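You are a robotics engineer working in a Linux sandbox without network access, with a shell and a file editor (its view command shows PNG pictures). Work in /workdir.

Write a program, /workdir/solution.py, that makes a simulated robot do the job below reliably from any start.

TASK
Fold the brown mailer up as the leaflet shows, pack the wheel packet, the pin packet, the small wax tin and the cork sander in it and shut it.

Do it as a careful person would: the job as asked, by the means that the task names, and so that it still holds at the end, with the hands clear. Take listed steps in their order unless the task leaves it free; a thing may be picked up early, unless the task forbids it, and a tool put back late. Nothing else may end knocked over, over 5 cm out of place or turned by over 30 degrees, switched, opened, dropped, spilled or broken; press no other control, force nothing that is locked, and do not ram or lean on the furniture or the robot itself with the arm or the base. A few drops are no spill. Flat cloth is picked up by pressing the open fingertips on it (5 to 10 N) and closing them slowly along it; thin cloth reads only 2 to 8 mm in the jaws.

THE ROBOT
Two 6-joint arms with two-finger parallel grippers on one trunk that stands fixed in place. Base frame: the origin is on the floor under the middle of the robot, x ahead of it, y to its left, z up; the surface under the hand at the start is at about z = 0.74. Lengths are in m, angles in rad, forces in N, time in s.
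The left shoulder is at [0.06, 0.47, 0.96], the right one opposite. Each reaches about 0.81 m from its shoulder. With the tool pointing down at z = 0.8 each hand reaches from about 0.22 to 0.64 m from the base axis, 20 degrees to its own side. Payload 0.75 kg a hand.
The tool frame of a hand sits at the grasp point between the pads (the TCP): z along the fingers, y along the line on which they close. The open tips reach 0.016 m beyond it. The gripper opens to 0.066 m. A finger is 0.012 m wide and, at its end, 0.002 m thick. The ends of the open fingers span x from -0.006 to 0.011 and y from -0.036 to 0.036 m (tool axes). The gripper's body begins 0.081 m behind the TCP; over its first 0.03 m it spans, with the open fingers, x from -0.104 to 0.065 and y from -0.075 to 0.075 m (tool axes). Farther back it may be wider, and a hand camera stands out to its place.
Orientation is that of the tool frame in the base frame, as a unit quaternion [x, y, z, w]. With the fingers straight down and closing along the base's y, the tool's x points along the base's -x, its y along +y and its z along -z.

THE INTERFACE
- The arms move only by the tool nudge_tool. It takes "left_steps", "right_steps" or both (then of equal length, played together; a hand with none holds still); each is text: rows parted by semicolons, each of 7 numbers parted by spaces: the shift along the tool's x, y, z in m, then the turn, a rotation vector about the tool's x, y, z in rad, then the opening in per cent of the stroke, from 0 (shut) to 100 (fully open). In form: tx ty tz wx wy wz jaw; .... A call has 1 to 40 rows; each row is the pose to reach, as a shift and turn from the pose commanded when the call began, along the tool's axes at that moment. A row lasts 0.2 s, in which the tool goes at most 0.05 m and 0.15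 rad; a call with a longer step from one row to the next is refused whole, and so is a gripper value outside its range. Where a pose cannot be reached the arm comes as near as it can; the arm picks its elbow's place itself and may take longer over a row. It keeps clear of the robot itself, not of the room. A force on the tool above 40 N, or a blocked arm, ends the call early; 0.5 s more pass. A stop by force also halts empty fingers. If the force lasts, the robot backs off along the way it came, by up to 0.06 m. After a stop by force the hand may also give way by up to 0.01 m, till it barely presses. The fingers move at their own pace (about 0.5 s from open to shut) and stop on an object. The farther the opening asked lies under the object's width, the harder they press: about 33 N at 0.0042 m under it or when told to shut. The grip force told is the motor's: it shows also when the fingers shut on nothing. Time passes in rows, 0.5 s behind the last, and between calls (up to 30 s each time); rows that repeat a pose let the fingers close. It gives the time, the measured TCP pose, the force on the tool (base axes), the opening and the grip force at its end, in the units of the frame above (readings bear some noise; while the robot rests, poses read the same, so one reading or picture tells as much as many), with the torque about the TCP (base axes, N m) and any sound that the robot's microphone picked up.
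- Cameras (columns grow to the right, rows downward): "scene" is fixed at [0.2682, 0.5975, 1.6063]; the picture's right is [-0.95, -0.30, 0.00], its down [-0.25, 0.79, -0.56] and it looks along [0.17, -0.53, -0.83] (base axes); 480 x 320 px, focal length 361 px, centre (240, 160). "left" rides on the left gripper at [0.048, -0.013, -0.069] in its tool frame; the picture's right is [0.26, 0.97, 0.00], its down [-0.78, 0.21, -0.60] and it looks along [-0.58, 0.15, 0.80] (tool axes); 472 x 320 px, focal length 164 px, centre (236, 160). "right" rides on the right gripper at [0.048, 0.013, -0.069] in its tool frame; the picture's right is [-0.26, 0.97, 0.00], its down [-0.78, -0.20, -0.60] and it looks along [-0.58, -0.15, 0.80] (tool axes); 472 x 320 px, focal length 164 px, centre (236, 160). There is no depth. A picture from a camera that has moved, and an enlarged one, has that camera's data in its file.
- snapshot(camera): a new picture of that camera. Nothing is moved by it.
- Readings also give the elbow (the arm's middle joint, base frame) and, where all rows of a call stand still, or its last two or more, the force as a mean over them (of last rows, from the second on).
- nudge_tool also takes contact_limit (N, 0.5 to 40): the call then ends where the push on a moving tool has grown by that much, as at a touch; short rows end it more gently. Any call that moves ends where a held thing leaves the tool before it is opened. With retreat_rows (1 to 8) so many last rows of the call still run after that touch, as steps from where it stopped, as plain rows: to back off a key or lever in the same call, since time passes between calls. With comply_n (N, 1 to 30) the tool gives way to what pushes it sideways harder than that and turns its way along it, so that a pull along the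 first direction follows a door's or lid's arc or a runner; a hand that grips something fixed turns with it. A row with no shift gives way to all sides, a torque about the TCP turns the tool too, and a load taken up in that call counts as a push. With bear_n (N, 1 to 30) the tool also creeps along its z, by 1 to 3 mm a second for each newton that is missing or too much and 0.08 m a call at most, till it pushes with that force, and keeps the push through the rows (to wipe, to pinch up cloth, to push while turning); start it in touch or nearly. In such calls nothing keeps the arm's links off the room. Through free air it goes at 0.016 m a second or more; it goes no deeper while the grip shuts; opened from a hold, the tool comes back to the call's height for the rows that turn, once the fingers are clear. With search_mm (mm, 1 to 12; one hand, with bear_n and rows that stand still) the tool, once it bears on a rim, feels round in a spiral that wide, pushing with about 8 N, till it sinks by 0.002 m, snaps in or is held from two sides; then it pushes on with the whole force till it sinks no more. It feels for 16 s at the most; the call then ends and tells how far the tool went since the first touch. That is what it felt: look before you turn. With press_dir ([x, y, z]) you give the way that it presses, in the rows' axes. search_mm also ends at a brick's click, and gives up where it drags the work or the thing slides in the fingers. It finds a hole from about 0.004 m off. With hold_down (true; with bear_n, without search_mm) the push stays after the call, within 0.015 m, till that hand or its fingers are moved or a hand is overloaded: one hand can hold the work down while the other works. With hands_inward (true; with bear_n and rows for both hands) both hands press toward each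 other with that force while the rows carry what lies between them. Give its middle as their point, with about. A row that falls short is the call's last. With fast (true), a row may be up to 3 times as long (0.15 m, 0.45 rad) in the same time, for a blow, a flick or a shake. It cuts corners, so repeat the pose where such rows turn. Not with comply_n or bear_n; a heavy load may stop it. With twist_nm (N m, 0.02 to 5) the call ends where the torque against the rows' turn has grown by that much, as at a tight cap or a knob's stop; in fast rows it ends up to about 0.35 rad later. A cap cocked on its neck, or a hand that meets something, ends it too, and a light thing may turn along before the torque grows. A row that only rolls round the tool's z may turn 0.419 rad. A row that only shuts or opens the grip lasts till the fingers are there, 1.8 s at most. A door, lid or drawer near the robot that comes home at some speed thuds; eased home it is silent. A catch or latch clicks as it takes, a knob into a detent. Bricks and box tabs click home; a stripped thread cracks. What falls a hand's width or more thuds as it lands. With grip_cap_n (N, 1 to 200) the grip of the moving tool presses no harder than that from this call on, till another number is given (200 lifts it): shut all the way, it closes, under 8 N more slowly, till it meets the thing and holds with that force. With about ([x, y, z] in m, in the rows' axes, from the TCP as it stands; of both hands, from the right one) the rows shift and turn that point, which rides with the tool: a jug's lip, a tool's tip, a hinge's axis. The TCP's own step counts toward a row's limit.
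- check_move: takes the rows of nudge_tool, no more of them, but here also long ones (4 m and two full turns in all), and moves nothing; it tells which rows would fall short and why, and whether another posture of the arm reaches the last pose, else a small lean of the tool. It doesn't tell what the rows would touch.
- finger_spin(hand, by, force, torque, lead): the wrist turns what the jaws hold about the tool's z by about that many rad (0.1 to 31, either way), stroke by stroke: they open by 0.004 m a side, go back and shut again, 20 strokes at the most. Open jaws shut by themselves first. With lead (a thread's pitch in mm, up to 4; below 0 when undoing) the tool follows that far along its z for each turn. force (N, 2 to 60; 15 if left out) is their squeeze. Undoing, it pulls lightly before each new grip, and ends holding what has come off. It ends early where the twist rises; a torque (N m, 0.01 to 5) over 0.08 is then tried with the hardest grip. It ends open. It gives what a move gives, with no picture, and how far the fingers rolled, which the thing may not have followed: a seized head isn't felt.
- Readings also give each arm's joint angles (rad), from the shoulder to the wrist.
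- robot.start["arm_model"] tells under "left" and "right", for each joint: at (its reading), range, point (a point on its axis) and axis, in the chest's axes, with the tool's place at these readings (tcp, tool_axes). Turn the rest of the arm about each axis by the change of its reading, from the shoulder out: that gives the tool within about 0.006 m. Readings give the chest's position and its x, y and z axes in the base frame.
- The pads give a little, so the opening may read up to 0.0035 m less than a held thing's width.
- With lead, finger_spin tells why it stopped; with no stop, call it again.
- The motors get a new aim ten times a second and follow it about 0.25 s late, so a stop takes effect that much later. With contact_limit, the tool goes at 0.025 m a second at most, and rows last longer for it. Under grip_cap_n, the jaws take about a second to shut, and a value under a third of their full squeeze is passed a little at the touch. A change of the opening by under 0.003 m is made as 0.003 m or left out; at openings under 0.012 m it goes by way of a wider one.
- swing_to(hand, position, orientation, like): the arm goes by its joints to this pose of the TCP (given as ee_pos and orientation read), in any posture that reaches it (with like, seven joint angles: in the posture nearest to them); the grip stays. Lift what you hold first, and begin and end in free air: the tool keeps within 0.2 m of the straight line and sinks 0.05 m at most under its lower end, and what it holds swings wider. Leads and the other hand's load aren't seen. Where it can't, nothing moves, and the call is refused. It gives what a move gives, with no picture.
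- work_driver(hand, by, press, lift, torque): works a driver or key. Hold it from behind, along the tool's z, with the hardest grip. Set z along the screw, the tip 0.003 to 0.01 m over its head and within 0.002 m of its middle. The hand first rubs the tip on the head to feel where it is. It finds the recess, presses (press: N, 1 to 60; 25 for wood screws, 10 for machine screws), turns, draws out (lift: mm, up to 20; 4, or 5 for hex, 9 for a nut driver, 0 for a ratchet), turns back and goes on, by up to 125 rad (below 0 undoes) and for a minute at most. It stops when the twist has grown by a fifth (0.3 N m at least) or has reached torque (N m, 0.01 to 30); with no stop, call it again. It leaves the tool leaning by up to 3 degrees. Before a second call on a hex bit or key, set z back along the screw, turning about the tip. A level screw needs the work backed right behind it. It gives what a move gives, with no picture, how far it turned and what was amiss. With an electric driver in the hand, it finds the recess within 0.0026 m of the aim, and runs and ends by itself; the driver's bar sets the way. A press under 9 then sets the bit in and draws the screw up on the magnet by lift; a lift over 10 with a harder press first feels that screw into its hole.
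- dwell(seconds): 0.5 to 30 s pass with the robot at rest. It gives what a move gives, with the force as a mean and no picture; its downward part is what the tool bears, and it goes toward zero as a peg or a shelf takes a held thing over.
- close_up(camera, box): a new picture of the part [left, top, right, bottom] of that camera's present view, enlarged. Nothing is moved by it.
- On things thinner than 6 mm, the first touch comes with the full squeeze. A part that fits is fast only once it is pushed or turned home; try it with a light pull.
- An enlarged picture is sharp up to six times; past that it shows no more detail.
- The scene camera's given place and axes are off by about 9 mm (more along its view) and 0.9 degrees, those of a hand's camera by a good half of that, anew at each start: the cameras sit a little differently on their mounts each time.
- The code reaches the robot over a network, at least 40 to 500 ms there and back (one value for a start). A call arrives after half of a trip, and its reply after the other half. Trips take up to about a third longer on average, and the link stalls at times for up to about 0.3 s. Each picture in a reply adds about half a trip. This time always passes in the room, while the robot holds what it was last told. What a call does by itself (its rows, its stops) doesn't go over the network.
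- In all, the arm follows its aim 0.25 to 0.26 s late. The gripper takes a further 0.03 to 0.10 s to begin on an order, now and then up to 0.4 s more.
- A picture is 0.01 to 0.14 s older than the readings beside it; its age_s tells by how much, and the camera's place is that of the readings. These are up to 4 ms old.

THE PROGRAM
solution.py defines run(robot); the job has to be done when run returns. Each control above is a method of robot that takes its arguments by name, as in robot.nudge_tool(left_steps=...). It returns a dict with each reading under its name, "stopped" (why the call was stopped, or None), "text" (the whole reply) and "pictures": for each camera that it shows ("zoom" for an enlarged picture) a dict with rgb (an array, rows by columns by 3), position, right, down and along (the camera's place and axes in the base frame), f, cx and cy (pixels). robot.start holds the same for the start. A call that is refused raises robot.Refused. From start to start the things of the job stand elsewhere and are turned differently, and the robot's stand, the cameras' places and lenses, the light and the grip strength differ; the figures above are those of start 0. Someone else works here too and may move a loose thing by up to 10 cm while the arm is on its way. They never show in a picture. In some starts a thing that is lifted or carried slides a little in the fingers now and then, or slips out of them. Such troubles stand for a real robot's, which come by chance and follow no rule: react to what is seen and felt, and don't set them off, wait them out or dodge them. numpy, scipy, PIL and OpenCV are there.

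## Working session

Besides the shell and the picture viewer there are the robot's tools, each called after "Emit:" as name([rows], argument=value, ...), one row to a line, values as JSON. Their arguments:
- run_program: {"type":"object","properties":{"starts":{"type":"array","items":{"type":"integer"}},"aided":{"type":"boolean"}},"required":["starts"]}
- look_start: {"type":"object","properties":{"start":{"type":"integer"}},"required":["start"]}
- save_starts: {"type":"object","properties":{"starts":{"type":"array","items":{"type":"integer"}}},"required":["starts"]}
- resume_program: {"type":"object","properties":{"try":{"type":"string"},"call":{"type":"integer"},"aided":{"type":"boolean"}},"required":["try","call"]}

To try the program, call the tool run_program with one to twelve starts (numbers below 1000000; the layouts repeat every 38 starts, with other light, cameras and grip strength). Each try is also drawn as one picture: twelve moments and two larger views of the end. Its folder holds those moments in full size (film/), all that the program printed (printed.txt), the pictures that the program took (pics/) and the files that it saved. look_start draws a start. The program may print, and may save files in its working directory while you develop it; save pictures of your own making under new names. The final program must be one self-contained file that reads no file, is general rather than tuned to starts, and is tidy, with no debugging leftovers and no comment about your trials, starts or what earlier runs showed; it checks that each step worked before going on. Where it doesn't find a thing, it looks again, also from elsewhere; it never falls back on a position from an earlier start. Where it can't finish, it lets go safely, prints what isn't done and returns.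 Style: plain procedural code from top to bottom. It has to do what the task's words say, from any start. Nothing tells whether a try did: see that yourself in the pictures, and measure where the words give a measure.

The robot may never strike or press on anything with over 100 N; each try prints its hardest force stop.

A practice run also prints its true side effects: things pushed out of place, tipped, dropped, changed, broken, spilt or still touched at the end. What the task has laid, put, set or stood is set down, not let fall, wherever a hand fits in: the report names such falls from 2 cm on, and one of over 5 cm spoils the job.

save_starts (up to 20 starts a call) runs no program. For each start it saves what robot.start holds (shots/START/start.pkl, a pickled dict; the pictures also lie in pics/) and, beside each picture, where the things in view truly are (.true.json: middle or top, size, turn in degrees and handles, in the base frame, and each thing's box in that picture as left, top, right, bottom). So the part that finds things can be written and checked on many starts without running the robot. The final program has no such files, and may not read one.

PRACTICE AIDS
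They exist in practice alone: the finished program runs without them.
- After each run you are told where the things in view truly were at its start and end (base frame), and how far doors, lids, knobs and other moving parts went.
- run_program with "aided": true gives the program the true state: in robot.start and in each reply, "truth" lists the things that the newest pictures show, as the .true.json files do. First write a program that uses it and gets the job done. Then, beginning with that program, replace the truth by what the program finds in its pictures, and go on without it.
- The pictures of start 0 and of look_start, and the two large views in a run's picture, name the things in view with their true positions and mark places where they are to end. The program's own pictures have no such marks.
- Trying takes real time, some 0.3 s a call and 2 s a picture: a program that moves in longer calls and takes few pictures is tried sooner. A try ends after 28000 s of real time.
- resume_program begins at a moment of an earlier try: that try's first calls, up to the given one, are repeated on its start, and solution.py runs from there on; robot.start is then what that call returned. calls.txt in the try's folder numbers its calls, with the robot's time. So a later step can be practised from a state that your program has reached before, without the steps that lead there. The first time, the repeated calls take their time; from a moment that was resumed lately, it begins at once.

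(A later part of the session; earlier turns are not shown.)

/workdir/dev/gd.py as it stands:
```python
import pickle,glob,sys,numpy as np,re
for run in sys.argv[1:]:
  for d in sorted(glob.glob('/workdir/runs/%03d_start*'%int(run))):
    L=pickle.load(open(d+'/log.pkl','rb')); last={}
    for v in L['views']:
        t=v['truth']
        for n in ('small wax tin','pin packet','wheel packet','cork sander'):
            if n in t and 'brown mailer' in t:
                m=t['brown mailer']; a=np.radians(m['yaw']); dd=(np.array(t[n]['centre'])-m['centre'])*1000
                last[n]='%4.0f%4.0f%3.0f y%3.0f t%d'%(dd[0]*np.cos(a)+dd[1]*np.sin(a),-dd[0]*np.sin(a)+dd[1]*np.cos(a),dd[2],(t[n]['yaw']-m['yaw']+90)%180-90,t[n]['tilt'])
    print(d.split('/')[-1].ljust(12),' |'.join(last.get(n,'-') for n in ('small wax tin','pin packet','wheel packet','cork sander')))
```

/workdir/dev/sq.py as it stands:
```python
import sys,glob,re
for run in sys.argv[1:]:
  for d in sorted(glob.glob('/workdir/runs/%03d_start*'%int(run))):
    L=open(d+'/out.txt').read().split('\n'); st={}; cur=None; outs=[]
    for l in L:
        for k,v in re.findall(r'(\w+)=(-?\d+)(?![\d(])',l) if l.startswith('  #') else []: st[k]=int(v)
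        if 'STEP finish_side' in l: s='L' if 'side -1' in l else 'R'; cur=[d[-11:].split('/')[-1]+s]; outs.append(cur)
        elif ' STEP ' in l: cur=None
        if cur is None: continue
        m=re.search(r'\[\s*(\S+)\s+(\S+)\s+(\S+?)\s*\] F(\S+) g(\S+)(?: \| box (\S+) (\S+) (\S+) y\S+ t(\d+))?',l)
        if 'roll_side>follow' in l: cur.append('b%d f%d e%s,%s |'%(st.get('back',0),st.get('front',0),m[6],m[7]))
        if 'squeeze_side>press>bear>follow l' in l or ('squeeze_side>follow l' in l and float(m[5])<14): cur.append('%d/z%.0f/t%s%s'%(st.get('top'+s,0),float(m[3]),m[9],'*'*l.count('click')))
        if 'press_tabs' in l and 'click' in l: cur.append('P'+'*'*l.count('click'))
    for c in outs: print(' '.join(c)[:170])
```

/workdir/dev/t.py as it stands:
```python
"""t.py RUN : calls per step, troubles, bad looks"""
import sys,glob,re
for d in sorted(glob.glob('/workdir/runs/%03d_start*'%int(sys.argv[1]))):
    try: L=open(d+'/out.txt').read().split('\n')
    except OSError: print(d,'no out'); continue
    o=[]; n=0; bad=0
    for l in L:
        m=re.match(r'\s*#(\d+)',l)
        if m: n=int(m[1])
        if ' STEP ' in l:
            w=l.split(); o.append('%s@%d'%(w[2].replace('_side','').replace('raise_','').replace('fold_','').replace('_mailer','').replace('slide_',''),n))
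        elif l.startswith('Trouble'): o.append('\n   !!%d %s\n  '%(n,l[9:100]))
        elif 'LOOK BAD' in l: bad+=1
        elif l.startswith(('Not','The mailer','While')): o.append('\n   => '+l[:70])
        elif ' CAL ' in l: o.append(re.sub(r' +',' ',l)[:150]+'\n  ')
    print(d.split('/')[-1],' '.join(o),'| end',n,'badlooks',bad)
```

Emit:
run_program(starts=[14,37,29,18,19,22,25,27,31,32,34], aided=true)

```text
start 14: the program ran to its end; ended at 2084 s after 1156 calls; force stops 0; side effects: none; picture: runs/084_start14/film.png
truly, at the start (base frame, m): brown mailer middle [0.351, 0.218, 0.741], turned -63.0 degrees; wheel packet middle [0.473, -0.106, 0.765], turned -6.0 degrees; brown mailer inside top [0.355, 0.22, 0.743], turned -63.0 degrees; pin packet middle [0.471, -0.178, 0.765], turned 7.0 degrees; small wax tin middle [0.379, -0.106, 0.765], turned -90.0 degrees; cork sander middle [0.379, -0.178, 0.765], turned -12.0 degrees; goods board middle [0.425, -0.14, 0.748], turned -90.0 degrees; brown mailer back wall middle [0.427, 0.257, 0.741], turned to -0.0 degrees (shut 90.0, open 0.0); brown mailer front wall middle [0.275, 0.18, 0.741], turned to 0.0 degrees (shut 90.0, open 0.0); brown mailer right outer wall middle [0.406, 0.109, 0.741], turned to -0.0 degrees (shut 90.0, open 0.0); brown mailer right back ear middle [0.478, 0.154, 0.741], turned to 0.0 degrees (shut 90.0, open 0.0); brown mailer right front ear middle [0.328, 0.078, 0.741], turned to -0.0 degrees (shut 90.0, open 0.0); brown mailer left outer wall middle [0.296, 0.328, 0.741], turned to -0.0 degrees (shut 90.0, open 0.0); brown mailer right wall top middle [0.421, 0.08, 0.741], turned to 0.0 degrees (shut 90.0, open 0.0); brown mailer left back ear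 middle [0.374, 0.359, 0.741], turned to 0.0 degrees (shut 90.0, open 0.0); brown mailer left front ear middle [0.224, 0.283, 0.741], turned to -0.0 degrees (shut 90.0, open 0.0)
truly, at the end (base frame, m): goods board middle [0.425, -0.14, 0.748], turned -90.0 degrees; brown mailer left wall top middle [0.399, 0.324, 0.799], turned to 93.0 degrees (shut 90.0, open 0.0); brown mailer left outer wall middle [0.398, 0.327, 0.771], turned to 89.5 degrees (shut 90.0, open 0.0); brown mailer left inner wall middle [0.399, 0.32, 0.771], turned to 86.3 degrees (shut 90.0, open 0.0); brown mailer left lid wing middle [0.4, 0.315, 0.776], turned to 90.8 degrees (shut 90.0, open 0.0); brown mailer lid middle [0.407, 0.234, 0.797], turned to 91.4 degrees (shut 90.0, open 0.0); brown mailer front wall middle [0.35, 0.229, 0.77], turned to 89.3 degrees (shut 90.0, open 0.0); brown mailer back wall middle [0.462, 0.239, 0.771], turned to 91.0 degrees (shut 90.0, open 0.0)
truly, parts that move: brown mailer back wall turns from 90 (shut) to 0 (open) degrees: -0 at the start, -0.1 to 152 on the way, 91 at the end; brown mailer front wall turns from 90 (shut) to 0 (open) degrees: 0 at the start, -0.6 to 155.9 on the way, 89.3 at the end; brown mailer right outer wall turns from 90 (shut) to 0 (open) degrees: -0 at the start, -2.8 to 90.4 on the way, 89.5 at the end; brown mailer right back ear turns from 90 (shut) to 0 (open) degrees: 0 at the start, -18.3 to 164 on the way, 89.5 at the end; brown mailer right front ear turns from 90 (shut) to 0 (open) degrees: -0 at the start, -56.4 to 118.1 on the way, 89.5 at the end; brown mailer left outer wall turns from 90 (shut) to 0 (open) degrees: -0 at the start, -0.1 to 90.4 on the way, 89.5 at the end; brown mailer right wall top turns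 from 90 (shut) to 0 (open) degrees: 0 at the start, -0.5 to 98.5 on the way, 93.6 at the end; brown mailer left back ear turns from 90 (shut) to 0 (open) degrees: 0 at the start, -53 to 143.6 on the way, 89.5 at the end
The mailer is folded, packed and shut.

start 37: the program ran to its end; ended at 2422 s after 1178 calls; force stops 0; side effects: none; picture: runs/084_start37/film.png
truly, at the start (base frame, m): brown mailer middle [0.373, 0.141, 0.741], turned -51.0 degrees; wheel packet middle [0.473, -0.156, 0.765], turned -6.0 degrees; brown mailer inside top [0.376, 0.143, 0.743], turned -51.0 degrees; pin packet middle [0.471, -0.228, 0.765], turned 7.0 degrees; small wax tin middle [0.379, -0.156, 0.765], turned -90.0 degrees; cork sander middle [0.379, -0.228, 0.765], turned -12.0 degrees; brown mailer front wall middle [0.307, 0.088, 0.741], turned to 0.0 degrees (shut 90.0, open 0.0); brown mailer right front ear middle [0.379, -0.002, 0.741], turned to -0.0 degrees (shut 90.0, open 0.0); brown mailer left front ear middle [0.236, 0.178, 0.741], turned to -0.0 degrees (shut 90.0, open 0.0); brown mailer right outer wall middle [0.45, 0.045, 0.741], turned to -0.0 degrees (shut 90.0, open 0.0); brown mailer left outer wall middle [0.297, 0.236, 0.741], turned to -0.0 degrees (shut 90.0, open 0.0); brown mailer back wall middle [0.44, 0.194, 0.741], turned to -0.0 degrees (shut 90.0, open 0.0); brown mailer right wall top middle [0.47, 0.02, 0.741], turned to 0.0 degrees (shut 90.0, open 0.0); brown mailer left wall top middle [0.276, 0.262, 0.741], turned to 0.0 degrees (shut 90.0, open 0.0); brown mailer right back ear middle [0.511, 0.104, 0.741], turned to 0.0 degrees (shut 90.0, open 0.0); brown mailer left back ear middle [0.367, 0.283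, 0.741], turned to 0.0 degrees (shut 90.0, open 0.0)
truly, at the end (base frame, m): goods board middle [0.425, -0.19, 0.748], turned -90.0 degrees; brown mailer left wall top middle [0.407, 0.323, 0.799], turned to 92.9 degrees (shut 90.0, open 0.0); brown mailer left outer wall middle [0.407, 0.326, 0.771], turned to 89.5 degrees (shut 90.0, open 0.0); brown mailer left inner wall middle [0.407, 0.319, 0.771], turned to 86.4 degrees (shut 90.0, open 0.0); brown mailer left lid wing middle [0.408, 0.314, 0.776], turned to 90.1 degrees (shut 90.0, open 0.0); brown mailer lid middle [0.415, 0.233, 0.797], turned to 91.4 degrees (shut 90.0, open 0.0); brown mailer front wall middle [0.358, 0.228, 0.77], turned to 89.3 degrees (shut 90.0, open 0.0); brown mailer back wall middle [0.471, 0.238, 0.771], turned to 91.0 degrees (shut 90.0, open 0.0)
truly, parts that move: brown mailer front wall turns from 90 (shut) to 0 (open) degrees: 0 at the start, 0 to 155.6 on the way, 89.3 at the end; brown mailer right front ear turns from 90 (shut) to 0 (open) degrees: -0 at the start, -55.6 to 123.3 on the way, 89.5 at the end; brown mailer left front ear turns from 90 (shut) to 0 (open) degrees: -0 at the start, -56.1 to 148.2 on the way, 89.5 at the end; brown mailer right outer wall turns from 90 (shut) to 0 (open) degrees: -0 at the start, -2.6 to 90.4 on the way, 89.5 at the end; brown mailer left outer wall turns from 90 (shut) to 0 (open) degrees: -0 at the start, -0.1 to 90.4 on the way, 89.5 at the end; brown mailer back wall turns from 90 (shut) to 0 (open) degrees: -0 at the start, -0.1 to 154.2 on the way, 91 at the end; brown mailer right wall top turns from 90 (shut) to 0 (open) degrees: 0 at the start, -0.5 to 99.3 on the way, 94.6 at the end; brown mailer left wall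 top turns from 90 (shut) to 0 (open) degrees: 0 at the start, 0 to 98 on the way, 92.9 at the end
The mailer is folded, packed and shut.

start 29: the program ran to its end; ended at 2146 s after 1136 calls; force stops 0; side effects: none; picture: runs/084_start29/film.png
truly, at the start (base frame, m): brown mailer middle [0.399, 0.175, 0.741], turned -62.0 degrees; wheel packet middle [0.333, -0.196, 0.765], turned -180.0 degrees; brown mailer inside top [0.403, 0.177, 0.743], turned -62.0 degrees; pin packet middle [0.327, -0.125, 0.765], turned -167.0 degrees; small wax tin middle [0.426, -0.186, 0.765], turned 96.0 degrees; cork sander middle [0.418, -0.114, 0.765], turned 174.0 degrees; brown mailer front wall middle [0.324, 0.135, 0.741], turned to 0.0 degrees (shut 90.0, open 0.0); brown mailer left front ear middle [0.271, 0.237, 0.741], turned to -0.0 degrees (shut 90.0, open 0.0); brown mailer right front ear middle [0.379, 0.034, 0.741], turned to -0.0 degrees (shut 90.0, open 0.0); goods board middle [0.377, -0.157, 0.748], turned 96.0 degrees; brown mailer left outer wall middle [0.341, 0.283, 0.741], turned to -0.0 degrees (shut 90.0, open 0.0); brown mailer right outer wall middle [0.457, 0.067, 0.741], turned to -0.0 degrees (shut 90.0, open 0.0); brown mailer back wall middle [0.475, 0.216, 0.741], turned to -0.0 degrees (shut 90.0, open 0.0); brown mailer left wall top middle [0.326, 0.312, 0.741], turned to 0.0 degrees (shut 90.0, open 0.0); brown mailer right wall top middle [0.472, 0.039, 0.741], turned to 0.0 degrees (shut 90.0, open 0.0); brown mailer left inner wall middle [0.311, 0.34, 0.741], turned to 0.0 degrees (shut 90.0, open 0.0)
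truly, at the end (base frame, m): goods board middle [0.377, -0.157, 0.748], turned 96.0 degrees; brown mailer left wall top middle [0.404, 0.316, 0.799], turned to 92.8 degrees (shut 90.0, open 0.0); brown mailer left outer wall middle [0.403, 0.32, 0.771], turned to 89.5 degrees (shut 90.0, open 0.0); brown mailer left inner wall middle [0.404, 0.312, 0.771], turned to 86.4 degrees (shut 90.0, open 0.0); brown mailer left lid wing middle [0.405, 0.307, 0.776], turned to 91.6 degrees (shut 90.0, open 0.0); brown mailer lid middle [0.411, 0.226, 0.797], turned to 91.5 degrees (shut 90.0, open 0.0); brown mailer front wall middle [0.354, 0.222, 0.77], turned to 89.3 degrees (shut 90.0, open 0.0); brown mailer tuck flap middle [0.357, 0.222, 0.769], turned to 88.1 degrees (shut 90.0, open 0.0); brown mailer back wall middle [0.466, 0.231, 0.771], turned to 91.0 degrees (shut 90.0, open 0.0)
truly, parts that move: brown mailer front wall turns from 90 (shut) to 0 (open) degrees: 0 at the start, -0.2 to 156.2 on the way, 89.3 at the end; brown mailer left front ear turns from 90 (shut) to 0 (open) degrees: -0 at the start, -56.6 to 150.3 on the way, 89.5 at the end; brown mailer right front ear turns from 90 (shut) to 0 (open) degrees: -0 at the start, -57.4 to 144.8 on the way, 89.5 at the end; brown mailer left outer wall turns from 90 (shut) to 0 (open) degrees: -0 at the start, -0.1 to 90.4 on the way, 89.5 at the end; brown mailer right outer wall turns from 90 (shut) to 0 (open) degrees: -0 at the start, -3.3 to 90.4 on the way, 89.6 at the end; brown mailer back wall turns from 90 (shut) to 0 (open) degrees: -0 at the start, -0 to 154.2 on the way, 91 at the end; brown mailer left wall top turns from 90 (shut) to 0 (open) degrees: 0 at the start, -0.1 to 96 on the way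, 92.8 at the end; brown mailer right wall top turns from 90 (shut) to 0 (open) degrees: 0 at the start, -0.5 to 99.3 on the way, 94.7 at the end
The mailer is folded, packed and shut.

start 18: the program ran to its end; ended at 2357 s after 1114 calls; force stops 0; side effects: none; picture: runs/084_start18/film.png
truly, at the start (base frame, m): brown mailer middle [0.321, 0.231, 0.741], turned -85.0 degrees; wheel packet middle [0.478, -0.147, 0.765], turned -35.0 degrees; brown mailer inside top [0.325, 0.231, 0.743], turned -85.0 degrees; pin packet middle [0.441, -0.209, 0.765], turned -22.0 degrees; small wax tin middle [0.396, -0.101, 0.765], turned -119.0 degrees; cork sander middle [0.361, -0.164, 0.765], turned -41.0 degrees; goods board middle [0.419, -0.153, 0.748], turned -119.0 degrees; brown mailer right inner wall middle [0.337, 0.045, 0.741], turned to 0.0 degrees (shut 90.0, open 0.0); brown mailer right wall top middle [0.334, 0.077, 0.741], turned to 0.0 degrees (shut 90.0, open 0.0); brown mailer right front ear middle [0.247, 0.11, 0.741], turned to -0.0 degrees (shut 90.0, open 0.0); brown mailer right outer wall middle [0.331, 0.109, 0.741], turned to -0.0 degrees (shut 90.0, open 0.0); brown mailer front wall middle [0.236, 0.224, 0.741], turned to 0.0 degrees (shut 90.0, open 0.0); brown mailer right back ear middle [0.415, 0.124, 0.741], turned to 0.0 degrees (shut 90.0, open 0.0); brown mailer back wall middle [0.407, 0.238, 0.741], turned to -0.0 degrees (shut 90.0, open 0.0); brown mailer right lid wing middle [0.5, 0.142, 0.741], turned to 0.0 degrees (shut 90.0, open 0.0); brown mailer left front ear middle [0.228, 0.339, 0.741], turned to -0.0 degrees (shut 90.0, open 0.0)
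truly, at the end (base frame, m): goods board middle [0.419, -0.153, 0.748], turned -119.0 degrees; brown mailer left wall top middle [0.397, 0.316, 0.799], turned to 93.0 degrees (shut 90.0, open 0.0); brown mailer left outer wall middle [0.397, 0.319, 0.771], turned to 89.5 degrees (shut 90.0, open 0.0); brown mailer left lid wing middle [0.398, 0.307, 0.776], turned to 90.8 degrees (shut 90.0, open 0.0); brown mailer lid middle [0.405, 0.226, 0.797], turned to 91.4 degrees (shut 90.0, open 0.0); brown mailer front wall middle [0.348, 0.221, 0.77], turned to 89.3 degrees (shut 90.0, open 0.0); brown mailer back wall middle [0.46, 0.231, 0.771], turned to 91.0 degrees (shut 90.0, open 0.0)
truly, parts that move: brown mailer right inner wall turns from 90 (shut) to 0 (open) degrees: 0 at the start, 0 to 107.3 on the way, 85.2 at the end; brown mailer right wall top turns from 90 (shut) to 0 (open) degrees: 0 at the start, -0.5 to 99 on the way, 94.1 at the end; brown mailer right front ear turns from 90 (shut) to 0 (open) degrees: -0 at the start, -55.5 to 121.1 on the way, 89.5 at the end; brown mailer right outer wall turns from 90 (shut) to 0 (open) degrees: -0 at the start, -3.5 to 90.4 on the way, 89.5 at the end; brown mailer front wall turns from 90 (shut) to 0 (open) degrees: 0 at the start, 0 to 155.6 on the way, 89.3 at the end; brown mailer right back ear turns from 90 (shut) to 0 (open) degrees: 0 at the start, -23.9 to 153.6 on the way, 89.5 at the end; brown mailer back wall turns from 90 (shut) to 0 (open) degrees: -0 at the start, -0.2 to 154.2 on the way, 91 at the end; brown mailer right lid wing turns from 90 (shut) to 0 (open) degrees: 0 at the start, 0 to 155.9 on the way, 89.5 at the end
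The mailer is folded, packed and shut.

start 19: the program ran to its end; ended at 2045 s after 1127 calls; force stops 0; side effects: none; picture: runs/084_start19/film.png
truly, at the start (base frame, m): brown mailer middle [0.332, 0.237, 0.741], turned -80.0 degrees; wheel packet middle [0.334, -0.148, 0.765], turned 161.0 degrees; brown mailer inside top [0.336, 0.238, 0.743], turned -80.0 degrees; pin packet middle [0.353, -0.078, 0.765], turned 174.0 degrees; small wax tin middle [0.426, -0.17, 0.765], turned 77.0 degrees; cork sander middle [0.443, -0.1, 0.765], turned 155.0 degrees; goods board middle [0.389, -0.126, 0.748], turned 77.0 degrees; brown mailer front wall middle [0.249, 0.222, 0.741], turned to 0.0 degrees (shut 90.0, open 0.0); brown mailer right outer wall middle [0.354, 0.116, 0.741], turned to -0.0 degrees (shut 90.0, open 0.0); brown mailer right front ear middle [0.269, 0.109, 0.741], turned to -0.0 degrees (shut 90.0, open 0.0); brown mailer right wall top middle [0.359, 0.085, 0.741], turned to 0.0 degrees (shut 90.0, open 0.0); brown mailer back wall middle [0.417, 0.252, 0.741], turned to -0.0 degrees (shut 90.0, open 0.0); brown mailer right back ear middle [0.435, 0.139, 0.741], turned to 0.0 degrees (shut 90.0, open 0.0); brown mailer right inner wall middle [0.365, 0.053, 0.741], turned to 0.0 degrees (shut 90.0, open 0.0); brown mailer left front ear middle [0.23, 0.336, 0.741], turned to -0.0 degrees (shut 90.0, open 0.0); brown mailer left outer wall middle [0.311, 0.358, 0.741], turned to -0.0 degrees (shut 90.0, open 0.0)
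truly, at the end (base frame, m): goods board middle [0.389, -0.126, 0.748], turned 77.0 degrees; brown mailer left wall top middle [0.407, 0.312, 0.799], turned to 92.1 degrees (shut 90.0, open 0.0); brown mailer left outer wall middle [0.407, 0.315, 0.771], turned to 89.5 degrees (shut 90.0, open 0.0); brown mailer left inner wall middle [0.407, 0.308, 0.771], turned to 87.2 degrees (shut 90.0, open 0.0); brown mailer lid middle [0.415, 0.222, 0.797], turned to 91.5 degrees (shut 90.0, open 0.0); brown mailer front wall middle [0.358, 0.217, 0.77], turned to 89.3 degrees (shut 90.0, open 0.0); brown mailer tuck flap middle [0.361, 0.218, 0.769], turned to 88.1 degrees (shut 90.0, open 0.0); brown mailer back wall middle [0.47, 0.226, 0.771], turned to 90.9 degrees (shut 90.0, open 0.0)
truly, parts that move: brown mailer front wall turns from 90 (shut) to 0 (open) degrees: 0 at the start, -0.2 to 155.7 on the way, 89.3 at the end; brown mailer right outer wall turns from 90 (shut) to 0 (open) degrees: -0 at the start, -4.1 to 90.4 on the way, 89.6 at the end; brown mailer right front ear turns from 90 (shut) to 0 (open) degrees: -0 at the start, -55.8 to 120 on the way, 89.5 at the end; brown mailer right wall top turns from 90 (shut) to 0 (open) degrees: 0 at the start, -0.5 to 99 on the way, 94.7 at the end; brown mailer back wall turns from 90 (shut) to 0 (open) degrees: -0 at the start, -0.3 to 153.7 on the way, 90.9 at the end; brown mailer right back ear turns from 90 (shut) to 0 (open) degrees: 0 at the start, -21.8 to 158.7 on the way, 89.5 at the end; brown mailer right inner wall turns from 90 (shut) to 0 (open) degrees: 0 at the start, 0 to 110.8 on the way, 84.5 at the end; brown mailer left front ear turns from 90 (shut) to 0 (open) degrees: -0 at the start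, -55.6 to 147.4 on the way, 89.5 at the end
The mailer is folded, packed and shut.

start 22: the program ran to its end; ended at 2146 s after 1127 calls; force stops 0; side effects: none; picture: runs/084_start22/film.png
truly, at the start (base frame, m): brown mailer middle [0.406, 0.216, 0.741], turned -93.0 degrees; wheel packet middle [0.517, -0.18, 0.765], turned -59.0 degrees; brown mailer inside top [0.41, 0.215, 0.743], turned -93.0 degrees; pin packet middle [0.458, -0.221, 0.765], turned -46.0 degrees; small wax tin middle [0.46, -0.105, 0.765], turned -143.0 degrees; cork sander middle [0.403, -0.148, 0.765], turned -65.0 degrees; brown mailer right outer wall middle [0.398, 0.093, 0.741], turned to -0.0 degrees (shut 90.0, open 0.0); brown mailer right wall top middle [0.396, 0.061, 0.741], turned to 0.0 degrees (shut 90.0, open 0.0); brown mailer right front ear middle [0.315, 0.106, 0.741], turned to -0.0 degrees (shut 90.0, open 0.0); brown mailer right back ear middle [0.483, 0.096, 0.741], turned to 0.0 degrees (shut 90.0, open 0.0); brown mailer right inner wall middle [0.395, 0.029, 0.741], turned to 0.0 degrees (shut 90.0, open 0.0); brown mailer front wall middle [0.32, 0.221, 0.741], turned to 0.0 degrees (shut 90.0, open 0.0); brown mailer back wall middle [0.491, 0.211, 0.741], turned to -0.0 degrees (shut 90.0, open 0.0); brown mailer right lid wing middle [0.57, 0.102, 0.741], turned to 0.0 degrees (shut 90.0, open 0.0); goods board middle [0.461, -0.162, 0.748], turned -143.0 degrees; brown mailer lid middle [0.575, 0.206, 0.741], turned to -0.0 degrees (shut 90.0, open 0.0)
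truly, at the end (base frame, m): goods board middle [0.465, -0.16, 0.748], turned -142.0 degrees; brown mailer left wall top middle [0.403, 0.315, 0.799], turned to 92.8 degrees (shut 90.0, open 0.0); brown mailer left outer wall middle [0.402, 0.319, 0.771], turned to 89.5 degrees (shut 90.0, open 0.0); brown mailer left inner wall middle [0.403, 0.312, 0.771], turned to 86.4 degrees (shut 90.0, open 0.0); brown mailer left lid wing middle [0.404, 0.307, 0.776], turned to 91.1 degrees (shut 90.0, open 0.0); brown mailer lid middle [0.412, 0.226, 0.797], turned to 91.4 degrees (shut 90.0, open 0.0); brown mailer front wall middle [0.355, 0.22, 0.77], turned to 89.4 degrees (shut 90.0, open 0.0); brown mailer back wall middle [0.467, 0.231, 0.771], turned to 91.0 degrees (shut 90.0, open 0.0)
truly, parts that move: brown mailer right outer wall turns from 90 (shut) to 0 (open) degrees: -0 at the start, -2.7 to 90.4 on the way, 89.6 at the end; brown mailer right wall top turns from 90 (shut) to 0 (open) degrees: 0 at the start, -0.8 to 99.3 on the way, 94.6 at the end; brown mailer right front ear turns from 90 (shut) to 0 (open) degrees: -0 at the start, -55.9 to 120.3 on the way, 89.5 at the end; brown mailer right back ear turns from 90 (shut) to 0 (open) degrees: 0 at the start, -23.5 to 155 on the way, 89.5 at the end; brown mailer right inner wall turns from 90 (shut) to 0 (open) degrees: 0 at the start, 0 to 110.2 on the way, 84.6 at the end; brown mailer front wall turns from 90 (shut) to 0 (open) degrees: 0 at the start, -1.2 to 155.8 on the way, 89.4 at the end; brown mailer back wall turns from 90 (shut) to 0 (open) degrees: -0 at the start, -0.2 to 154.3 on the way, 91 at the end; brown mailer right lid wing turns from 90 (shut) to 0 (open) degrees: 0 at the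 start, 0 to 156.1 on the way, 89.4 at the end
The mailer is folded, packed and shut.

start 25: the program ran to its end; ended at 2520 s after 1110 calls; force stops 0; side effects: none; picture: runs/084_start25/film.png
truly, at the start (base frame, m): brown mailer middle [0.348, 0.163, 0.741], turned -100.0 degrees; wheel packet middle [0.423, -0.106, 0.765], turned -6.0 degrees; brown mailer inside top [0.351, 0.163, 0.743], turned -100.0 degrees; pin packet middle [0.421, -0.178, 0.765], turned 7.0 degrees; small wax tin middle [0.329, -0.106, 0.765], turned -90.0 degrees; cork sander middle [0.329, -0.178, 0.765], turned -12.0 degrees; brown mailer front wall middle [0.264, 0.178, 0.741], turned to 0.0 degrees (shut 90.0, open 0.0); brown mailer right inner wall middle [0.315, -0.02, 0.741], turned to 0.0 degrees (shut 90.0, open 0.0); goods board middle [0.375, -0.14, 0.748], turned -90.0 degrees; brown mailer right outer wall middle [0.326, 0.043, 0.741], turned to -0.0 degrees (shut 90.0, open 0.0); brown mailer right front ear middle [0.245, 0.065, 0.741], turned to -0.0 degrees (shut 90.0, open 0.0); brown mailer back wall middle [0.432, 0.149, 0.741], turned to -0.0 degrees (shut 90.0, open 0.0); brown mailer right wall top middle [0.321, 0.011, 0.741], turned to 0.0 degrees (shut 90.0, open 0.0); brown mailer left outer wall middle [0.369, 0.284, 0.741], turned to -0.0 degrees (shut 90.0, open 0.0); brown mailer left front ear middle [0.285, 0.291, 0.741], turned to -0.0 degrees (shut 90.0, open 0.0); brown mailer right back ear middle [0.41, 0.036, 0.741], turned to 0.0 degrees (shut 90.0, open 0.0)
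truly, at the end (base frame, m): goods board middle [0.375, -0.14, 0.748], turned -90.0 degrees; brown mailer left wall top middle [0.411, 0.316, 0.799], turned to 93.1 degrees (shut 90.0, open 0.0); brown mailer left outer wall middle [0.411, 0.319, 0.771], turned to 89.5 degrees (shut 90.0, open 0.0); brown mailer left lid wing middle [0.412, 0.308, 0.776], turned to 88.9 degrees (shut 90.0, open 0.0); brown mailer left inner wall middle [0.411, 0.312, 0.771], turned to 86.2 degrees (shut 90.0, open 0.0); brown mailer lid middle [0.415, 0.226, 0.797], turned to 91.5 degrees (shut 90.0, open 0.0); brown mailer front wall middle [0.358, 0.223, 0.77], turned to 89.3 degrees (shut 90.0, open 0.0); brown mailer back wall middle [0.47, 0.228, 0.771], turned to 90.9 degrees (shut 90.0, open 0.0)
truly, parts that move: brown mailer front wall turns from 90 (shut) to 0 (open) degrees: 0 at the start, -0.8 to 156.4 on the way, 89.3 at the end; brown mailer right inner wall turns from 90 (shut) to 0 (open) degrees: 0 at the start, 0 to 110.9 on the way, 85.6 at the end; brown mailer right outer wall turns from 90 (shut) to 0 (open) degrees: -0 at the start, -3.3 to 90.4 on the way, 89.5 at the end; brown mailer right front ear turns from 90 (shut) to 0 (open) degrees: -0 at the start, -57.8 to 110 on the way, 89.5 at the end; brown mailer back wall turns from 90 (shut) to 0 (open) degrees: -0 at the start, -0 to 154.4 on the way, 90.9 at the end; brown mailer right wall top turns from 90 (shut) to 0 (open) degrees: 0 at the start, -0.5 to 98.4 on the way, 93.7 at the end; brown mailer left outer wall turns from 90 (shut) to 0 (open) degrees: -0 at the start, -0.1 to 90.4 on the way, 89.5 at the end; brown mailer left front ear turns from 90 (shut) to 0 (open) degrees: -0 at the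 start, -56.6 to 148.5 on the way, 89.5 at the end
The mailer is folded, packed and shut.

start 27: the program ran to its end; ended at 2346 s after 1139 calls; force stops 0; side effects: none; picture: runs/084_start27/film.png
truly, at the start (base frame, m): brown mailer middle [0.351, 0.218, 0.741], turned -76.0 degrees; wheel packet middle [0.423, -0.056, 0.765], turned -6.0 degrees; brown mailer inside top [0.355, 0.219, 0.743], turned -76.0 degrees; pin packet middle [0.421, -0.128, 0.765], turned 7.0 degrees; small wax tin middle [0.329, -0.056, 0.765], turned -90.0 degrees; cork sander middle [0.329, -0.128, 0.765], turned -12.0 degrees; brown mailer back wall middle [0.434, 0.239, 0.741], turned to -0.0 degrees (shut 90.0, open 0.0); brown mailer front wall middle [0.268, 0.197, 0.741], turned to 0.0 degrees (shut 90.0, open 0.0); brown mailer right outer wall middle [0.381, 0.099, 0.741], turned to -0.0 degrees (shut 90.0, open 0.0); brown mailer right back ear middle [0.461, 0.127, 0.741], turned to 0.0 degrees (shut 90.0, open 0.0); brown mailer right front ear middle [0.298, 0.086, 0.741], turned to -0.0 degrees (shut 90.0, open 0.0); brown mailer right wall top middle [0.389, 0.068, 0.741], turned to 0.0 degrees (shut 90.0, open 0.0); brown mailer left outer wall middle [0.321, 0.336, 0.741], turned to -0.0 degrees (shut 90.0, open 0.0); goods board middle [0.375, -0.09, 0.748], turned -90.0 degrees; brown mailer left back ear middle [0.404, 0.35, 0.741], turned to 0.0 degrees (shut 90.0, open 0.0); brown mailer lid middle [0.515, 0.259, 0.741], turned to -0.0 degrees (shut 90.0, open 0.0)
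truly, at the end (base frame, m): brown mailer left wall top middle [0.403, 0.31, 0.799], turned to 92.5 degrees (shut 90.0, open 0.0); goods board middle [0.375, -0.09, 0.748], turned -90.0 degrees; brown mailer left outer wall middle [0.402, 0.313, 0.771], turned to 89.5 degrees (shut 90.0, open 0.0); brown mailer left inner wall middle [0.403, 0.306, 0.771], turned to 86.8 degrees (shut 90.0, open 0.0); brown mailer lid middle [0.415, 0.221, 0.797], turned to 91.5 degrees (shut 90.0, open 0.0); brown mailer front wall middle [0.358, 0.213, 0.77], turned to 89.3 degrees (shut 90.0, open 0.0); brown mailer back wall middle [0.47, 0.228, 0.771], turned to 90.9 degrees (shut 90.0, open 0.0)
truly, parts that move: brown mailer back wall turns from 90 (shut) to 0 (open) degrees: -0 at the start, -0.3 to 154.1 on the way, 90.9 at the end; brown mailer front wall turns from 90 (shut) to 0 (open) degrees: 0 at the start, -0.7 to 155.7 on the way, 89.3 at the end; brown mailer right outer wall turns from 90 (shut) to 0 (open) degrees: -0 at the start, -3 to 90.4 on the way, 89.6 at the end; brown mailer right back ear turns from 90 (shut) to 0 (open) degrees: 0 at the start, -23.5 to 154.5 on the way, 89.5 at the end; brown mailer right front ear turns from 90 (shut) to 0 (open) degrees: -0 at the start, -55.7 to 122.1 on the way, 89.5 at the end; brown mailer right wall top turns from 90 (shut) to 0 (open) degrees: 0 at the start, -0.6 to 99.2 on the way, 94.7 at the end; brown mailer left outer wall turns from 90 (shut) to 0 (open) degrees: -0 at the start, -0 to 90.4 on the way, 89.5 at the end; brown mailer left back ear turns from 90 (shut) to 0 (open) degrees: 0 at the start, -54.8 to 146.2 on the way, 89.5 at the end
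Trouble: the right hand felt nothing where the mailer should be
The mailer is folded, packed and shut.

start 31: the program ran to its end; ended at 2088 s after 1162 calls; force stops 0; side effects: none; picture: runs/084_start31/film.png
truly, at the start (base frame, m): brown mailer middle [0.353, 0.286, 0.741], turned -70.0 degrees; wheel packet middle [0.478, -0.06, 0.765], turned -18.0 degrees; brown mailer inside top [0.357, 0.288, 0.743], turned -70.0 degrees; pin packet middle [0.461, -0.13, 0.765], turned -5.0 degrees; small wax tin middle [0.386, -0.04, 0.765], turned -102.0 degrees; cork sander middle [0.371, -0.111, 0.765], turned -24.0 degrees; goods board middle [0.424, -0.083, 0.748], turned -102.0 degrees; brown mailer right inner wall middle [0.416, 0.111, 0.741], turned to 0.0 degrees (shut 90.0, open 0.0); brown mailer right wall top middle [0.406, 0.141, 0.741], turned to 0.0 degrees (shut 90.0, open 0.0); brown mailer right front ear middle [0.313, 0.15, 0.741], turned to -0.0 degrees (shut 90.0, open 0.0); brown mailer right outer wall middle [0.395, 0.171, 0.741], turned to -0.0 degrees (shut 90.0, open 0.0); brown mailer back wall middle [0.434, 0.315, 0.741], turned to -0.0 degrees (shut 90.0, open 0.0); brown mailer front wall middle [0.273, 0.257, 0.741], turned to 0.0 degrees (shut 90.0, open 0.0); brown mailer right back ear middle [0.471, 0.207, 0.741], turned to 0.0 degrees (shut 90.0, open 0.0); brown mailer left outer wall middle [0.311, 0.401, 0.741], turned to -0.0 degrees (shut 90.0, open 0.0); brown mailer left back ear middle [0.393, 0.423, 0.741], turned to 0.0 degrees (shut 90.0, open 0.0)
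truly, at the end (base frame, m): brown mailer left wall top middle [0.41, 0.314, 0.799], turned to 93.0 degrees (shut 90.0, open 0.0); brown mailer left inner wall middle [0.411, 0.31, 0.771], turned to 86.3 degrees (shut 90.0, open 0.0); goods board middle [0.424, -0.083, 0.748], turned -102.0 degrees; brown mailer lid middle [0.416, 0.224, 0.797], turned to 91.4 degrees (shut 90.0, open 0.0); brown mailer front wall middle [0.358, 0.22, 0.77], turned to 89.3 degrees (shut 90.0, open 0.0); brown mailer tuck flap middle [0.362, 0.221, 0.769], turned to 88.1 degrees (shut 90.0, open 0.0); brown mailer back wall middle [0.471, 0.226, 0.771], turned to 91.0 degrees (shut 90.0, open 0.0)
truly, parts that move: brown mailer right inner wall turns from 90 (shut) to 0 (open) degrees: 0 at the start, 0 to 113.2 on the way, 84.6 at the end; brown mailer right wall top turns from 90 (shut) to 0 (open) degrees: 0 at the start, -0.5 to 98.6 on the way, 94.7 at the end; brown mailer right front ear turns from 90 (shut) to 0 (open) degrees: -0 at the start, -57.2 to 120.5 on the way, 89.5 at the end; brown mailer right outer wall turns from 90 (shut) to 0 (open) degrees: -0 at the start, -2.7 to 90.4 on the way, 89.6 at the end; brown mailer back wall turns from 90 (shut) to 0 (open) degrees: -0 at the start, -0.1 to 153.8 on the way, 91 at the end; brown mailer front wall turns from 90 (shut) to 0 (open) degrees: 0 at the start, -0.5 to 156.2 on the way, 89.3 at the end; brown mailer right back ear turns from 90 (shut) to 0 (open) degrees: 0 at the start, -22.1 to 157.5 on the way, 89.5 at the end; brown mailer left outer wall turns from 90 (shut) to 0 (open) degrees: -0 at the start, -0 to 90.4 on the way, 89.5 at the end
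The mailer is folded, packed and shut.

start 32: the program ran to its end; ended at 2094 s after 1132 calls; force stops 0; side effects: none; picture: runs/084_start32/film.png
truly, at the start (base frame, m): brown mailer middle [0.328, 0.226, 0.741], turned -106.0 degrees; wheel packet middle [0.373, -0.21, 0.765], turned -119.0 degrees; brown mailer inside top [0.332, 0.225, 0.743], turned -106.0 degrees; pin packet middle [0.307, -0.18, 0.765], turned -106.0 degrees; small wax tin middle [0.409, -0.123, 0.765], turned 157.0 degrees; cork sander middle [0.343, -0.095, 0.765], turned -125.0 degrees; goods board middle [0.36, -0.152, 0.748], turned 157.0 degrees; brown mailer right outer wall middle [0.293, 0.109, 0.741], turned to -0.0 degrees (shut 90.0, open 0.0); brown mailer right inner wall middle [0.275, 0.047, 0.741], turned to 0.0 degrees (shut 90.0, open 0.0); brown mailer right wall top middle [0.284, 0.078, 0.741], turned to 0.0 degrees (shut 90.0, open 0.0); brown mailer right front ear middle [0.215, 0.14, 0.741], turned to -0.0 degrees (shut 90.0, open 0.0); brown mailer front wall middle [0.246, 0.251, 0.741], turned to 0.0 degrees (shut 90.0, open 0.0); brown mailer right back ear middle [0.376, 0.092, 0.741], turned to 0.0 degrees (shut 90.0, open 0.0); brown mailer back wall middle [0.41, 0.202, 0.741], turned to -0.0 degrees (shut 90.0, open 0.0); brown mailer right lid wing middle [0.462, 0.079, 0.741], turned to 0.0 degrees (shut 90.0, open 0.0); brown mailer left outer wall middle [0.363, 0.344, 0.741], turned to -0.0 degrees (shut 90.0, open 0.0)
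truly, at the end (base frame, m): goods board middle [0.36, -0.152, 0.748], turned 157.0 degrees; brown mailer left wall top middle [0.398, 0.322, 0.799], turned to 92.6 degrees (shut 90.0, open 0.0); brown mailer left inner wall middle [0.399, 0.318, 0.771], turned to 86.7 degrees (shut 90.0, open 0.0); brown mailer lid middle [0.409, 0.232, 0.797], turned to 91.5 degrees (shut 90.0, open 0.0); brown mailer front wall middle [0.352, 0.226, 0.77], turned to 89.3 degrees (shut 90.0, open 0.0); brown mailer tuck flap middle [0.355, 0.226, 0.769], turned to 88.1 degrees (shut 90.0, open 0.0); brown mailer back wall middle [0.464, 0.239, 0.771], turned to 91.0 degrees (shut 90.0, open 0.0)
truly, parts that move: brown mailer right outer wall turns from 90 (shut) to 0 (open) degrees: -0 at the start, -2.6 to 90.4 on the way, 89.5 at the end; brown mailer right inner wall turns from 90 (shut) to 0 (open) degrees: 0 at the start, -0.1 to 110.5 on the way, 85.7 at the end; brown mailer right wall top turns from 90 (shut) to 0 (open) degrees: 0 at the start, -0.5 to 99.1 on the way, 93.5 at the end; brown mailer right front ear turns from 90 (shut) to 0 (open) degrees: -0 at the start, -57.6 to 119.1 on the way, 89.5 at the end; brown mailer front wall turns from 90 (shut) to 0 (open) degrees: 0 at the start, 0 to 156.3 on the way, 89.3 at the end; brown mailer right back ear turns from 90 (shut) to 0 (open) degrees: 0 at the start, -23.8 to 156.2 on the way, 89.5 at the end; brown mailer back wall turns from 90 (shut) to 0 (open) degrees: -0 at the start, -0 to 154.5 on the way, 91 at the end; brown mailer right lid wing turns from 90 (shut) to 0 (open) degrees: 0 at the start, 0 to 155 on the way, 88.9 at the end
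The mailer is folded, packed and shut.

start 34: the program ran to its end; ended at 2072 s after 1101 calls; force stops 0; side effects: none; picture: runs/084_start34/film.png
truly, at the start (base frame, m): brown mailer middle [0.288, 0.22, 0.741], turned -97.0 degrees; wheel packet middle [0.381, -0.135, 0.765], turned -165.0 degrees; brown mailer inside top [0.292, 0.219, 0.743], turned -97.0 degrees; pin packet middle [0.357, -0.067, 0.765], turned -152.0 degrees; small wax tin middle [0.469, -0.102, 0.765], turned 111.0 degrees; cork sander middle [0.443, -0.035, 0.765], turned -171.0 degrees; brown mailer back wall middle [0.373, 0.209, 0.741], turned to -0.0 degrees (shut 90.0, open 0.0); brown mailer lid middle [0.456, 0.199, 0.741], turned to -0.0 degrees (shut 90.0, open 0.0); goods board middle [0.414, -0.086, 0.748], turned 111.0 degrees; brown mailer right back ear middle [0.358, 0.096, 0.741], turned to 0.0 degrees (shut 90.0, open 0.0); brown mailer right lid wing middle [0.445, 0.097, 0.741], turned to 0.0 degrees (shut 90.0, open 0.0); brown mailer right outer wall middle [0.273, 0.098, 0.741], turned to -0.0 degrees (shut 90.0, open 0.0); brown mailer left back ear middle [0.386, 0.324, 0.741], turned to 0.0 degrees (shut 90.0, open 0.0); brown mailer left lid wing middle [0.47, 0.302, 0.741], turned to 0.0 degrees (shut 90.0, open 0.0); brown mailer right wall top middle [0.269, 0.066, 0.741], turned to 0.0 degrees (shut 90.0, open 0.0); brown mailer tuck flap middle [0.536, 0.19, 0.741], turned to -0.0 degrees (shut 90.0, open 0.0)
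truly, at the end (base frame, m): brown mailer left wall top middle [0.396, 0.316, 0.799], turned to 93.0 degrees (shut 90.0, open 0.0); goods board middle [0.414, -0.086, 0.748], turned 111.0 degrees; brown mailer left outer wall middle [0.396, 0.319, 0.771], turned to 89.5 degrees (shut 90.0, open 0.0); brown mailer left inner wall middle [0.397, 0.312, 0.771], turned to 86.2 degrees (shut 90.0, open 0.0); brown mailer left lid wing middle [0.398, 0.308, 0.776], turned to 89.8 degrees (shut 90.0, open 0.0); brown mailer lid middle [0.407, 0.226, 0.797], turned to 91.4 degrees (shut 90.0, open 0.0); brown mailer front wall middle [0.35, 0.219, 0.77], turned to 89.3 degrees (shut 90.0, open 0.0); brown mailer back wall middle [0.462, 0.232, 0.771], turned to 91.0 degrees (shut 90.0, open 0.0)
truly, parts that move: brown mailer back wall turns from 90 (shut) to 0 (open) degrees: -0 at the start, -0 to 154.4 on the way, 91 at the end; brown mailer lid turns from 90 (shut) to 0 (open) degrees: -0 at the start, -10.4 to 91.5 on the way, 91.4 at the end; brown mailer right back ear turns from 90 (shut) to 0 (open) degrees: 0 at the start, -23.6 to 158.8 on the way, 89.5 at the end; brown mailer right lid wing turns from 90 (shut) to 0 (open) degrees: 0 at the start, 0 to 155.8 on the way, 89.7 at the end; brown mailer right outer wall turns from 90 (shut) to 0 (open) degrees: -0 at the start, -3 to 90.4 on the way, 89.6 at the end; brown mailer left back ear turns from 90 (shut) to 0 (open) degrees: 0 at the start, -54.6 to 145.6 on the way, 89.5 at the end; brown mailer left lid wing turns from 90 (shut) to 0 (open) degrees: 0 at the start, -0.7 to 157.8 on the way, 89.8 at the end; brown mailer right wall top turns from 90 (shut) to 0 (open) degrees: 0 at the start, -0.5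 to 98.5 on the way, 94.7 at the end
The mailer is folded, packed and shut.
```

```bash
cd /workdir && cp -r src dev/src_084; python3 dev/t.py 084 | cut -c1-260; python3 dev/gd.py 084 | cut -c1-220; python3 dev/sq.py 084 | cut -c1-200 | head -40
```

```text
084_start14 #60 CAL 0.355 0.215 -63.7 | box -4 -2 -0 y1 t0 [ 0.9 0.2 -0.3 -0.8 -1.5 3. ] [-0.5 -0. 0.4 -0.3 0.1 0.7]
   blank@60 wall@94 wall@196 ears@325 start@392 finish@419 move@492 ears@517 start@555 finish@582 move@638 pack@662 pack@731 pack@801 pack@872 move@943 wing@965 move@1015 wing@1041 crease_flap@1085 shut_lid@1121 
   => The mailer is folded, packed and shut. | end 1153 badlooks 0
084_start18 #60 CAL 0.323 0.232 -85.2 | box 1 -2 -0 y0 t0 [ 1. 0.2 -0.3 -3. -0.2 2.9] [-0.6 0. -0.4 1.8 0.4 2.4]
   blank@60 wall@78 wall@181 ears@312 start@349 finish@377 move@448 ears@473 start@509 finish@536 move@599 pack@624 pack@693 pack@764 pack@834 move@904 wing@925 move@972 wing@998 crease_flap@1046 shut_lid@1082 
   => The mailer is folded, packed and shut. | end 1111 badlooks 0
084_start19 #60 CAL 0.330 0.240 -79.0 | box 3 1 -0 y-1 t0 [-2.1 -0.2 -0. 3.4 2.3 -0.8] [-0.3 0.1 -0.1 2.2 -1.4 -2.5]
   blank@60 wall@76 wall@174 ears@300 start@340 finish@367 move@438 ears@463 start@502 finish@530 move@590 pack@614 pack@698 pack@770 pack@840 move@910 wing@931 move@977 wing@1003 crease_flap@1053 shut_lid@1092 
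   => The mailer is folded, packed and shut. | end 1124 badlooks 2
084_start22 #60 CAL 0.406 0.213 -93.4 | box -3 -0 -0 y0 t0 [ 0. 0.1 -0.4 1.3 0. -1.8] [ 0.8 0.3 0.1 -3.4 -0.7 3.3]
   blank@60 wall@76 wall@175 ears@300 start@338 finish@366 move@441 ears@466 start@507 finish@535 move@597 pack@621 pack@690 pack@781 pack@851 move@921 wing@943 move@989 wing@1015 crease_flap@1062 shut_lid@1095 
   => The mailer is folded, packed and shut. | end 1124 badlooks 0
084_start25 #60 CAL 0.349 0.163 -99.8 | box 1 -1 -0 y-0 t0 [-0.8 -0.1 -0. 1.9 0.1 -0.4] [-0.6 -0.2 0.4 2.2 -0.7 -2.6]
   blank@60 wall@77 wall@179 ears@279 start@333 finish@360 move@433 ears@458 start@492 finish@519 move@581 pack@605 pack@674 pack@759 pack@830 move@901 wing@922 move@964 wing@990 crease_flap@1034 shut_lid@1072 
   => The mailer is folded, packed and shut. | end 1106 badlooks 1
084_start27 #60 CAL 0.355 0.219 -75.5 | box 0 -4 -0 y-0 t0 [-0.4 -0.1 0.4 -0.1 -1. -2.9] [-0.3 -0.1 -0.1 1.5 -1.5 -0.7]
   blank@60 wall@93 wall@196 ears@298 start@333 finish@361 move@434 ears@460 
   !!460 the right hand felt nothing where the mailer should be
   start@526 finish@553 move@618 pack@642 pack@711 pack@781 pack@852 move@923 wing@944 move@990 wing@1017 crease_flap@1062 shut_lid@1099 
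   => The mailer is folded, packed and shut. | end 1135 badlooks 2
084_start29 #60 CAL 0.400 0.172 -62.1 | box -3 0 -0 y0 t0 [-0.3 -0.2 0.2 2. -0.9 0.7] [-0.5 0.1 0.2 0. 0.6 0.3]
   blank@60 wall@110 wall@210 ears@312 start@351 finish@378 move@451 ears@476 start@525 finish@552 move@612 pack@636 pack@705 pack@793 pack@862 move@933 wing@954 move@999 wing@1025 crease_flap@1067 shut_lid@1101 
   => The mailer is folded, packed and shut. | end 1133 badlooks 5
084_start31 #60 CAL 0.345 0.289 -69.3 | box 5 6 -0 y-1 t0 [-1.2 -0.1 0. 1.3 3. 0.1] [ 1.7 0.2 0.3 -3.3 -1.3 -3.6]
   blank@60 wall@92 wall@220 ears@350 start@390 finish@418 move@488 ears@514 start@550 finish@578 move@644 pack@668 pack@737 pack@807 pack@878 move@948 wing@969 move@1017 wing@1043 crease_flap@1087 shut_lid@1125 
   => The mailer is folded, packed and shut. | end 1159 badlooks 1
084_start32 #60 CAL 0.329 0.226 -106.6 | box 0 -1 -0 y1 t0 [ 0.4 -0.1 0.1 -0.8 -1. -3.5] [ 0.5 0.1 -0.1 -0.5 -0.9 0.2]
   blank@60 wall@107 wall@212 ears@313 start@352 finish@379 move@451 ears@476 start@517 finish@545 move@608 pack@632 pack@701 pack@773 pack@844 move@915 wing@936 move@984 wing@1011 crease_flap@1058 shut_lid@1091 
   => The mailer is folded, packed and shut. | end 1129 badlooks 4
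084_start34 #60 CAL 0.296 0.219 -97.0 | box 0 -8 -0 y0 t0 [ 1.3 -0.4 0.5 -2.7 -3.2 0.6] [ 0.9 0.5 -0.2 -3.3 -1.9 -1.9]
   blank@60 wall@76 wall@179 ears@281 start@317 finish@368 move@438 ears@463 start@500 finish@528 move@591 pack@615 pack@684 pack@754 pack@823 move@892 wing@914 move@958 wing@985 crease_flap@1033 shut_lid@1067 
   => The mailer is folded, packed and shut. | end 1098 badlooks 1
084_start37 #60 CAL 0.377 0.138 -51.8 | box -5 -1 -0 y1 t0 [ 0.3 0.3 -0.3 0.5 -1.3 0.1] [ 0.6 0.4 -0.3 -3.3 0.2 -1.1]
   blank@60 wall@95 wall@226 ears@358 start@395 finish@422 move@496 ears@521 start@563 finish@591 move@653 pack@677 pack@746 pack@831 pack@902 move@973 wing@995 move@1040 wing@1067 crease_flap@1111 shut_lid@1146 
   => The mailer is folded, packed and shut. | end 1175 badlooks 0
084_start14    36  25 11 y 89 t0 | -29  28 11 y  0 t0 | -32 -18 11 y  0 t0 |  32 -19 11 y  0 t0
084_start18    35  25 11 y 63 t0 | -28  24 11 y  3 t0 | -30 -19 11 y  0 t0 |  34 -17 11 y  0 t0
084_start19    33  25 10 y 81 t0 | -27  28 11 y  0 t0 | -31 -18 11 y  0 t0 |  31 -19 11 y  0 t0
084_start22    34  20 11 y 38 t0 | -28  26 13 y  1 t90 | -30 -20 11 y  1 t0 |  32 -20 11 y  0 t0
084_start25    36  22 11 y 89 t0 | -32  24 11 y  0 t0 | -37 -20 11 y -2 t0 |  29 -18 11 y -1 t0
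084_start27    37  20 11 y-90 t0 | -31  27 11 y  2 t0 | -32 -18 11 y  1 t0 |  34 -18 11 y  0 t0
084_start29    32  24 11 y-83 t0 | -30  25 11 y  0 t0 | -33 -20 11 y  0 t0 |  30 -22 11 y  0 t0
084_start31    35  23 11 y 80 t0 | -29  27 11 y  1 t0 | -32 -18 11 y -1 t0 |  30 -19 11 y -1 t0
084_start32    35  19 11 y-25 t0 | -31  27 11 y -1 t0 | -34 -17 11 y  0 t0 |  32 -19 11 y -1 t0
084_start34    36  21 11 y-67 t0 | -28  24 11 y  0 t0 | -32 -20 11 y  0 t0 |  34 -19 11 y  0 t0
084_start37    39  23 11 y 89 t0 | -28  25 11 y  1 t0 | -32 -20 11 y  1 t0 |  33 -19 11 y -1 t0
084_start14L b84 f90 e1,-7 | 70/z31/t0 70/z30/t1 81/z25/t0**
084_start14R b88 f90 e-4,5 | 70/z32/t1 70/z30/t0 80/z25/t0**
084_start18L b87 f89 e2,-2 | 71/z34/t0 67/z32/t1 80/z30/t0**
084_start18R b88 f89 e-2,2 | 74/z34/t1 74/z30/t0 80/z28/t0**
084_start19L b84 f88 e1,6 | 72/z33/t1 72/z34/t1 72/z30/t1 80/z27/t0**
084_start19R b89 f88 e-7,-3 | 69/z32/t1 69/z30/t0 80/z27/t0**
084_start22L b87 f90 e-1,-4 | 78/z31/t0 78/z33/t1 78/z31/t1 81/z27/t0**
084_start22R b88 f90 e2,3 | 70/z32/t1 70/z30/t0 80/z27/t0**
084_start25L b86 f90 e0,-1 | 70/z34/t1 70/z31/t1 81/z28/t0**
084_start25R b88 f89 e1,1 | 70/z33/t1 70/z29/t0 80/z27/t0**
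084_start27L b85 f89 e4,-1 | 70/z33/t0 70/z32/t1 81/z29/t0**
084_start27R b88 f89 e-4,3 | 70/z32/t1 70/z29/t0 80/z26/t0**
084_start29L b85 f90 e-0,-3 | 70/z31/t0 70/z30/t1 81/z26/t0**
084_start29R b88 f89 e1,2 | 70/z32/t1 70/z29/t0 80/z26/t0**
084_start31L b87 f90 e-1,8 | 70/z34/t0 70/z34/t1 80/z31/t0**
084_start31R b89 f91 e-1,-7 | 69/z32/t0 67/z30/t0 79/z28/t0 79/z26/t0
084_start32L b84 f90 e2,-2 | 70/z31/t1 70/z29/t1 80/z26/t0**
084_start32R b88 f90 e-1,2 | 70/z33/t1 70/z30/t0 80/z26/t0**
084_start34L b85 f90 e5,-8 | 70/z30/t0 70/z30/t1 80/z27/t0**
084_start34R b89 f90 e-2,9 | 71/z31/t1 71/z29/t0 80/z26/t0**
084_start37L b85 f90 e1,-7 | 73/z31/t0 73/z31/t1 81/z28/t0**
084_start37R b88 f90 e1,6 | 70/z32/t0 70/z31/t0 81/z27/t0
```

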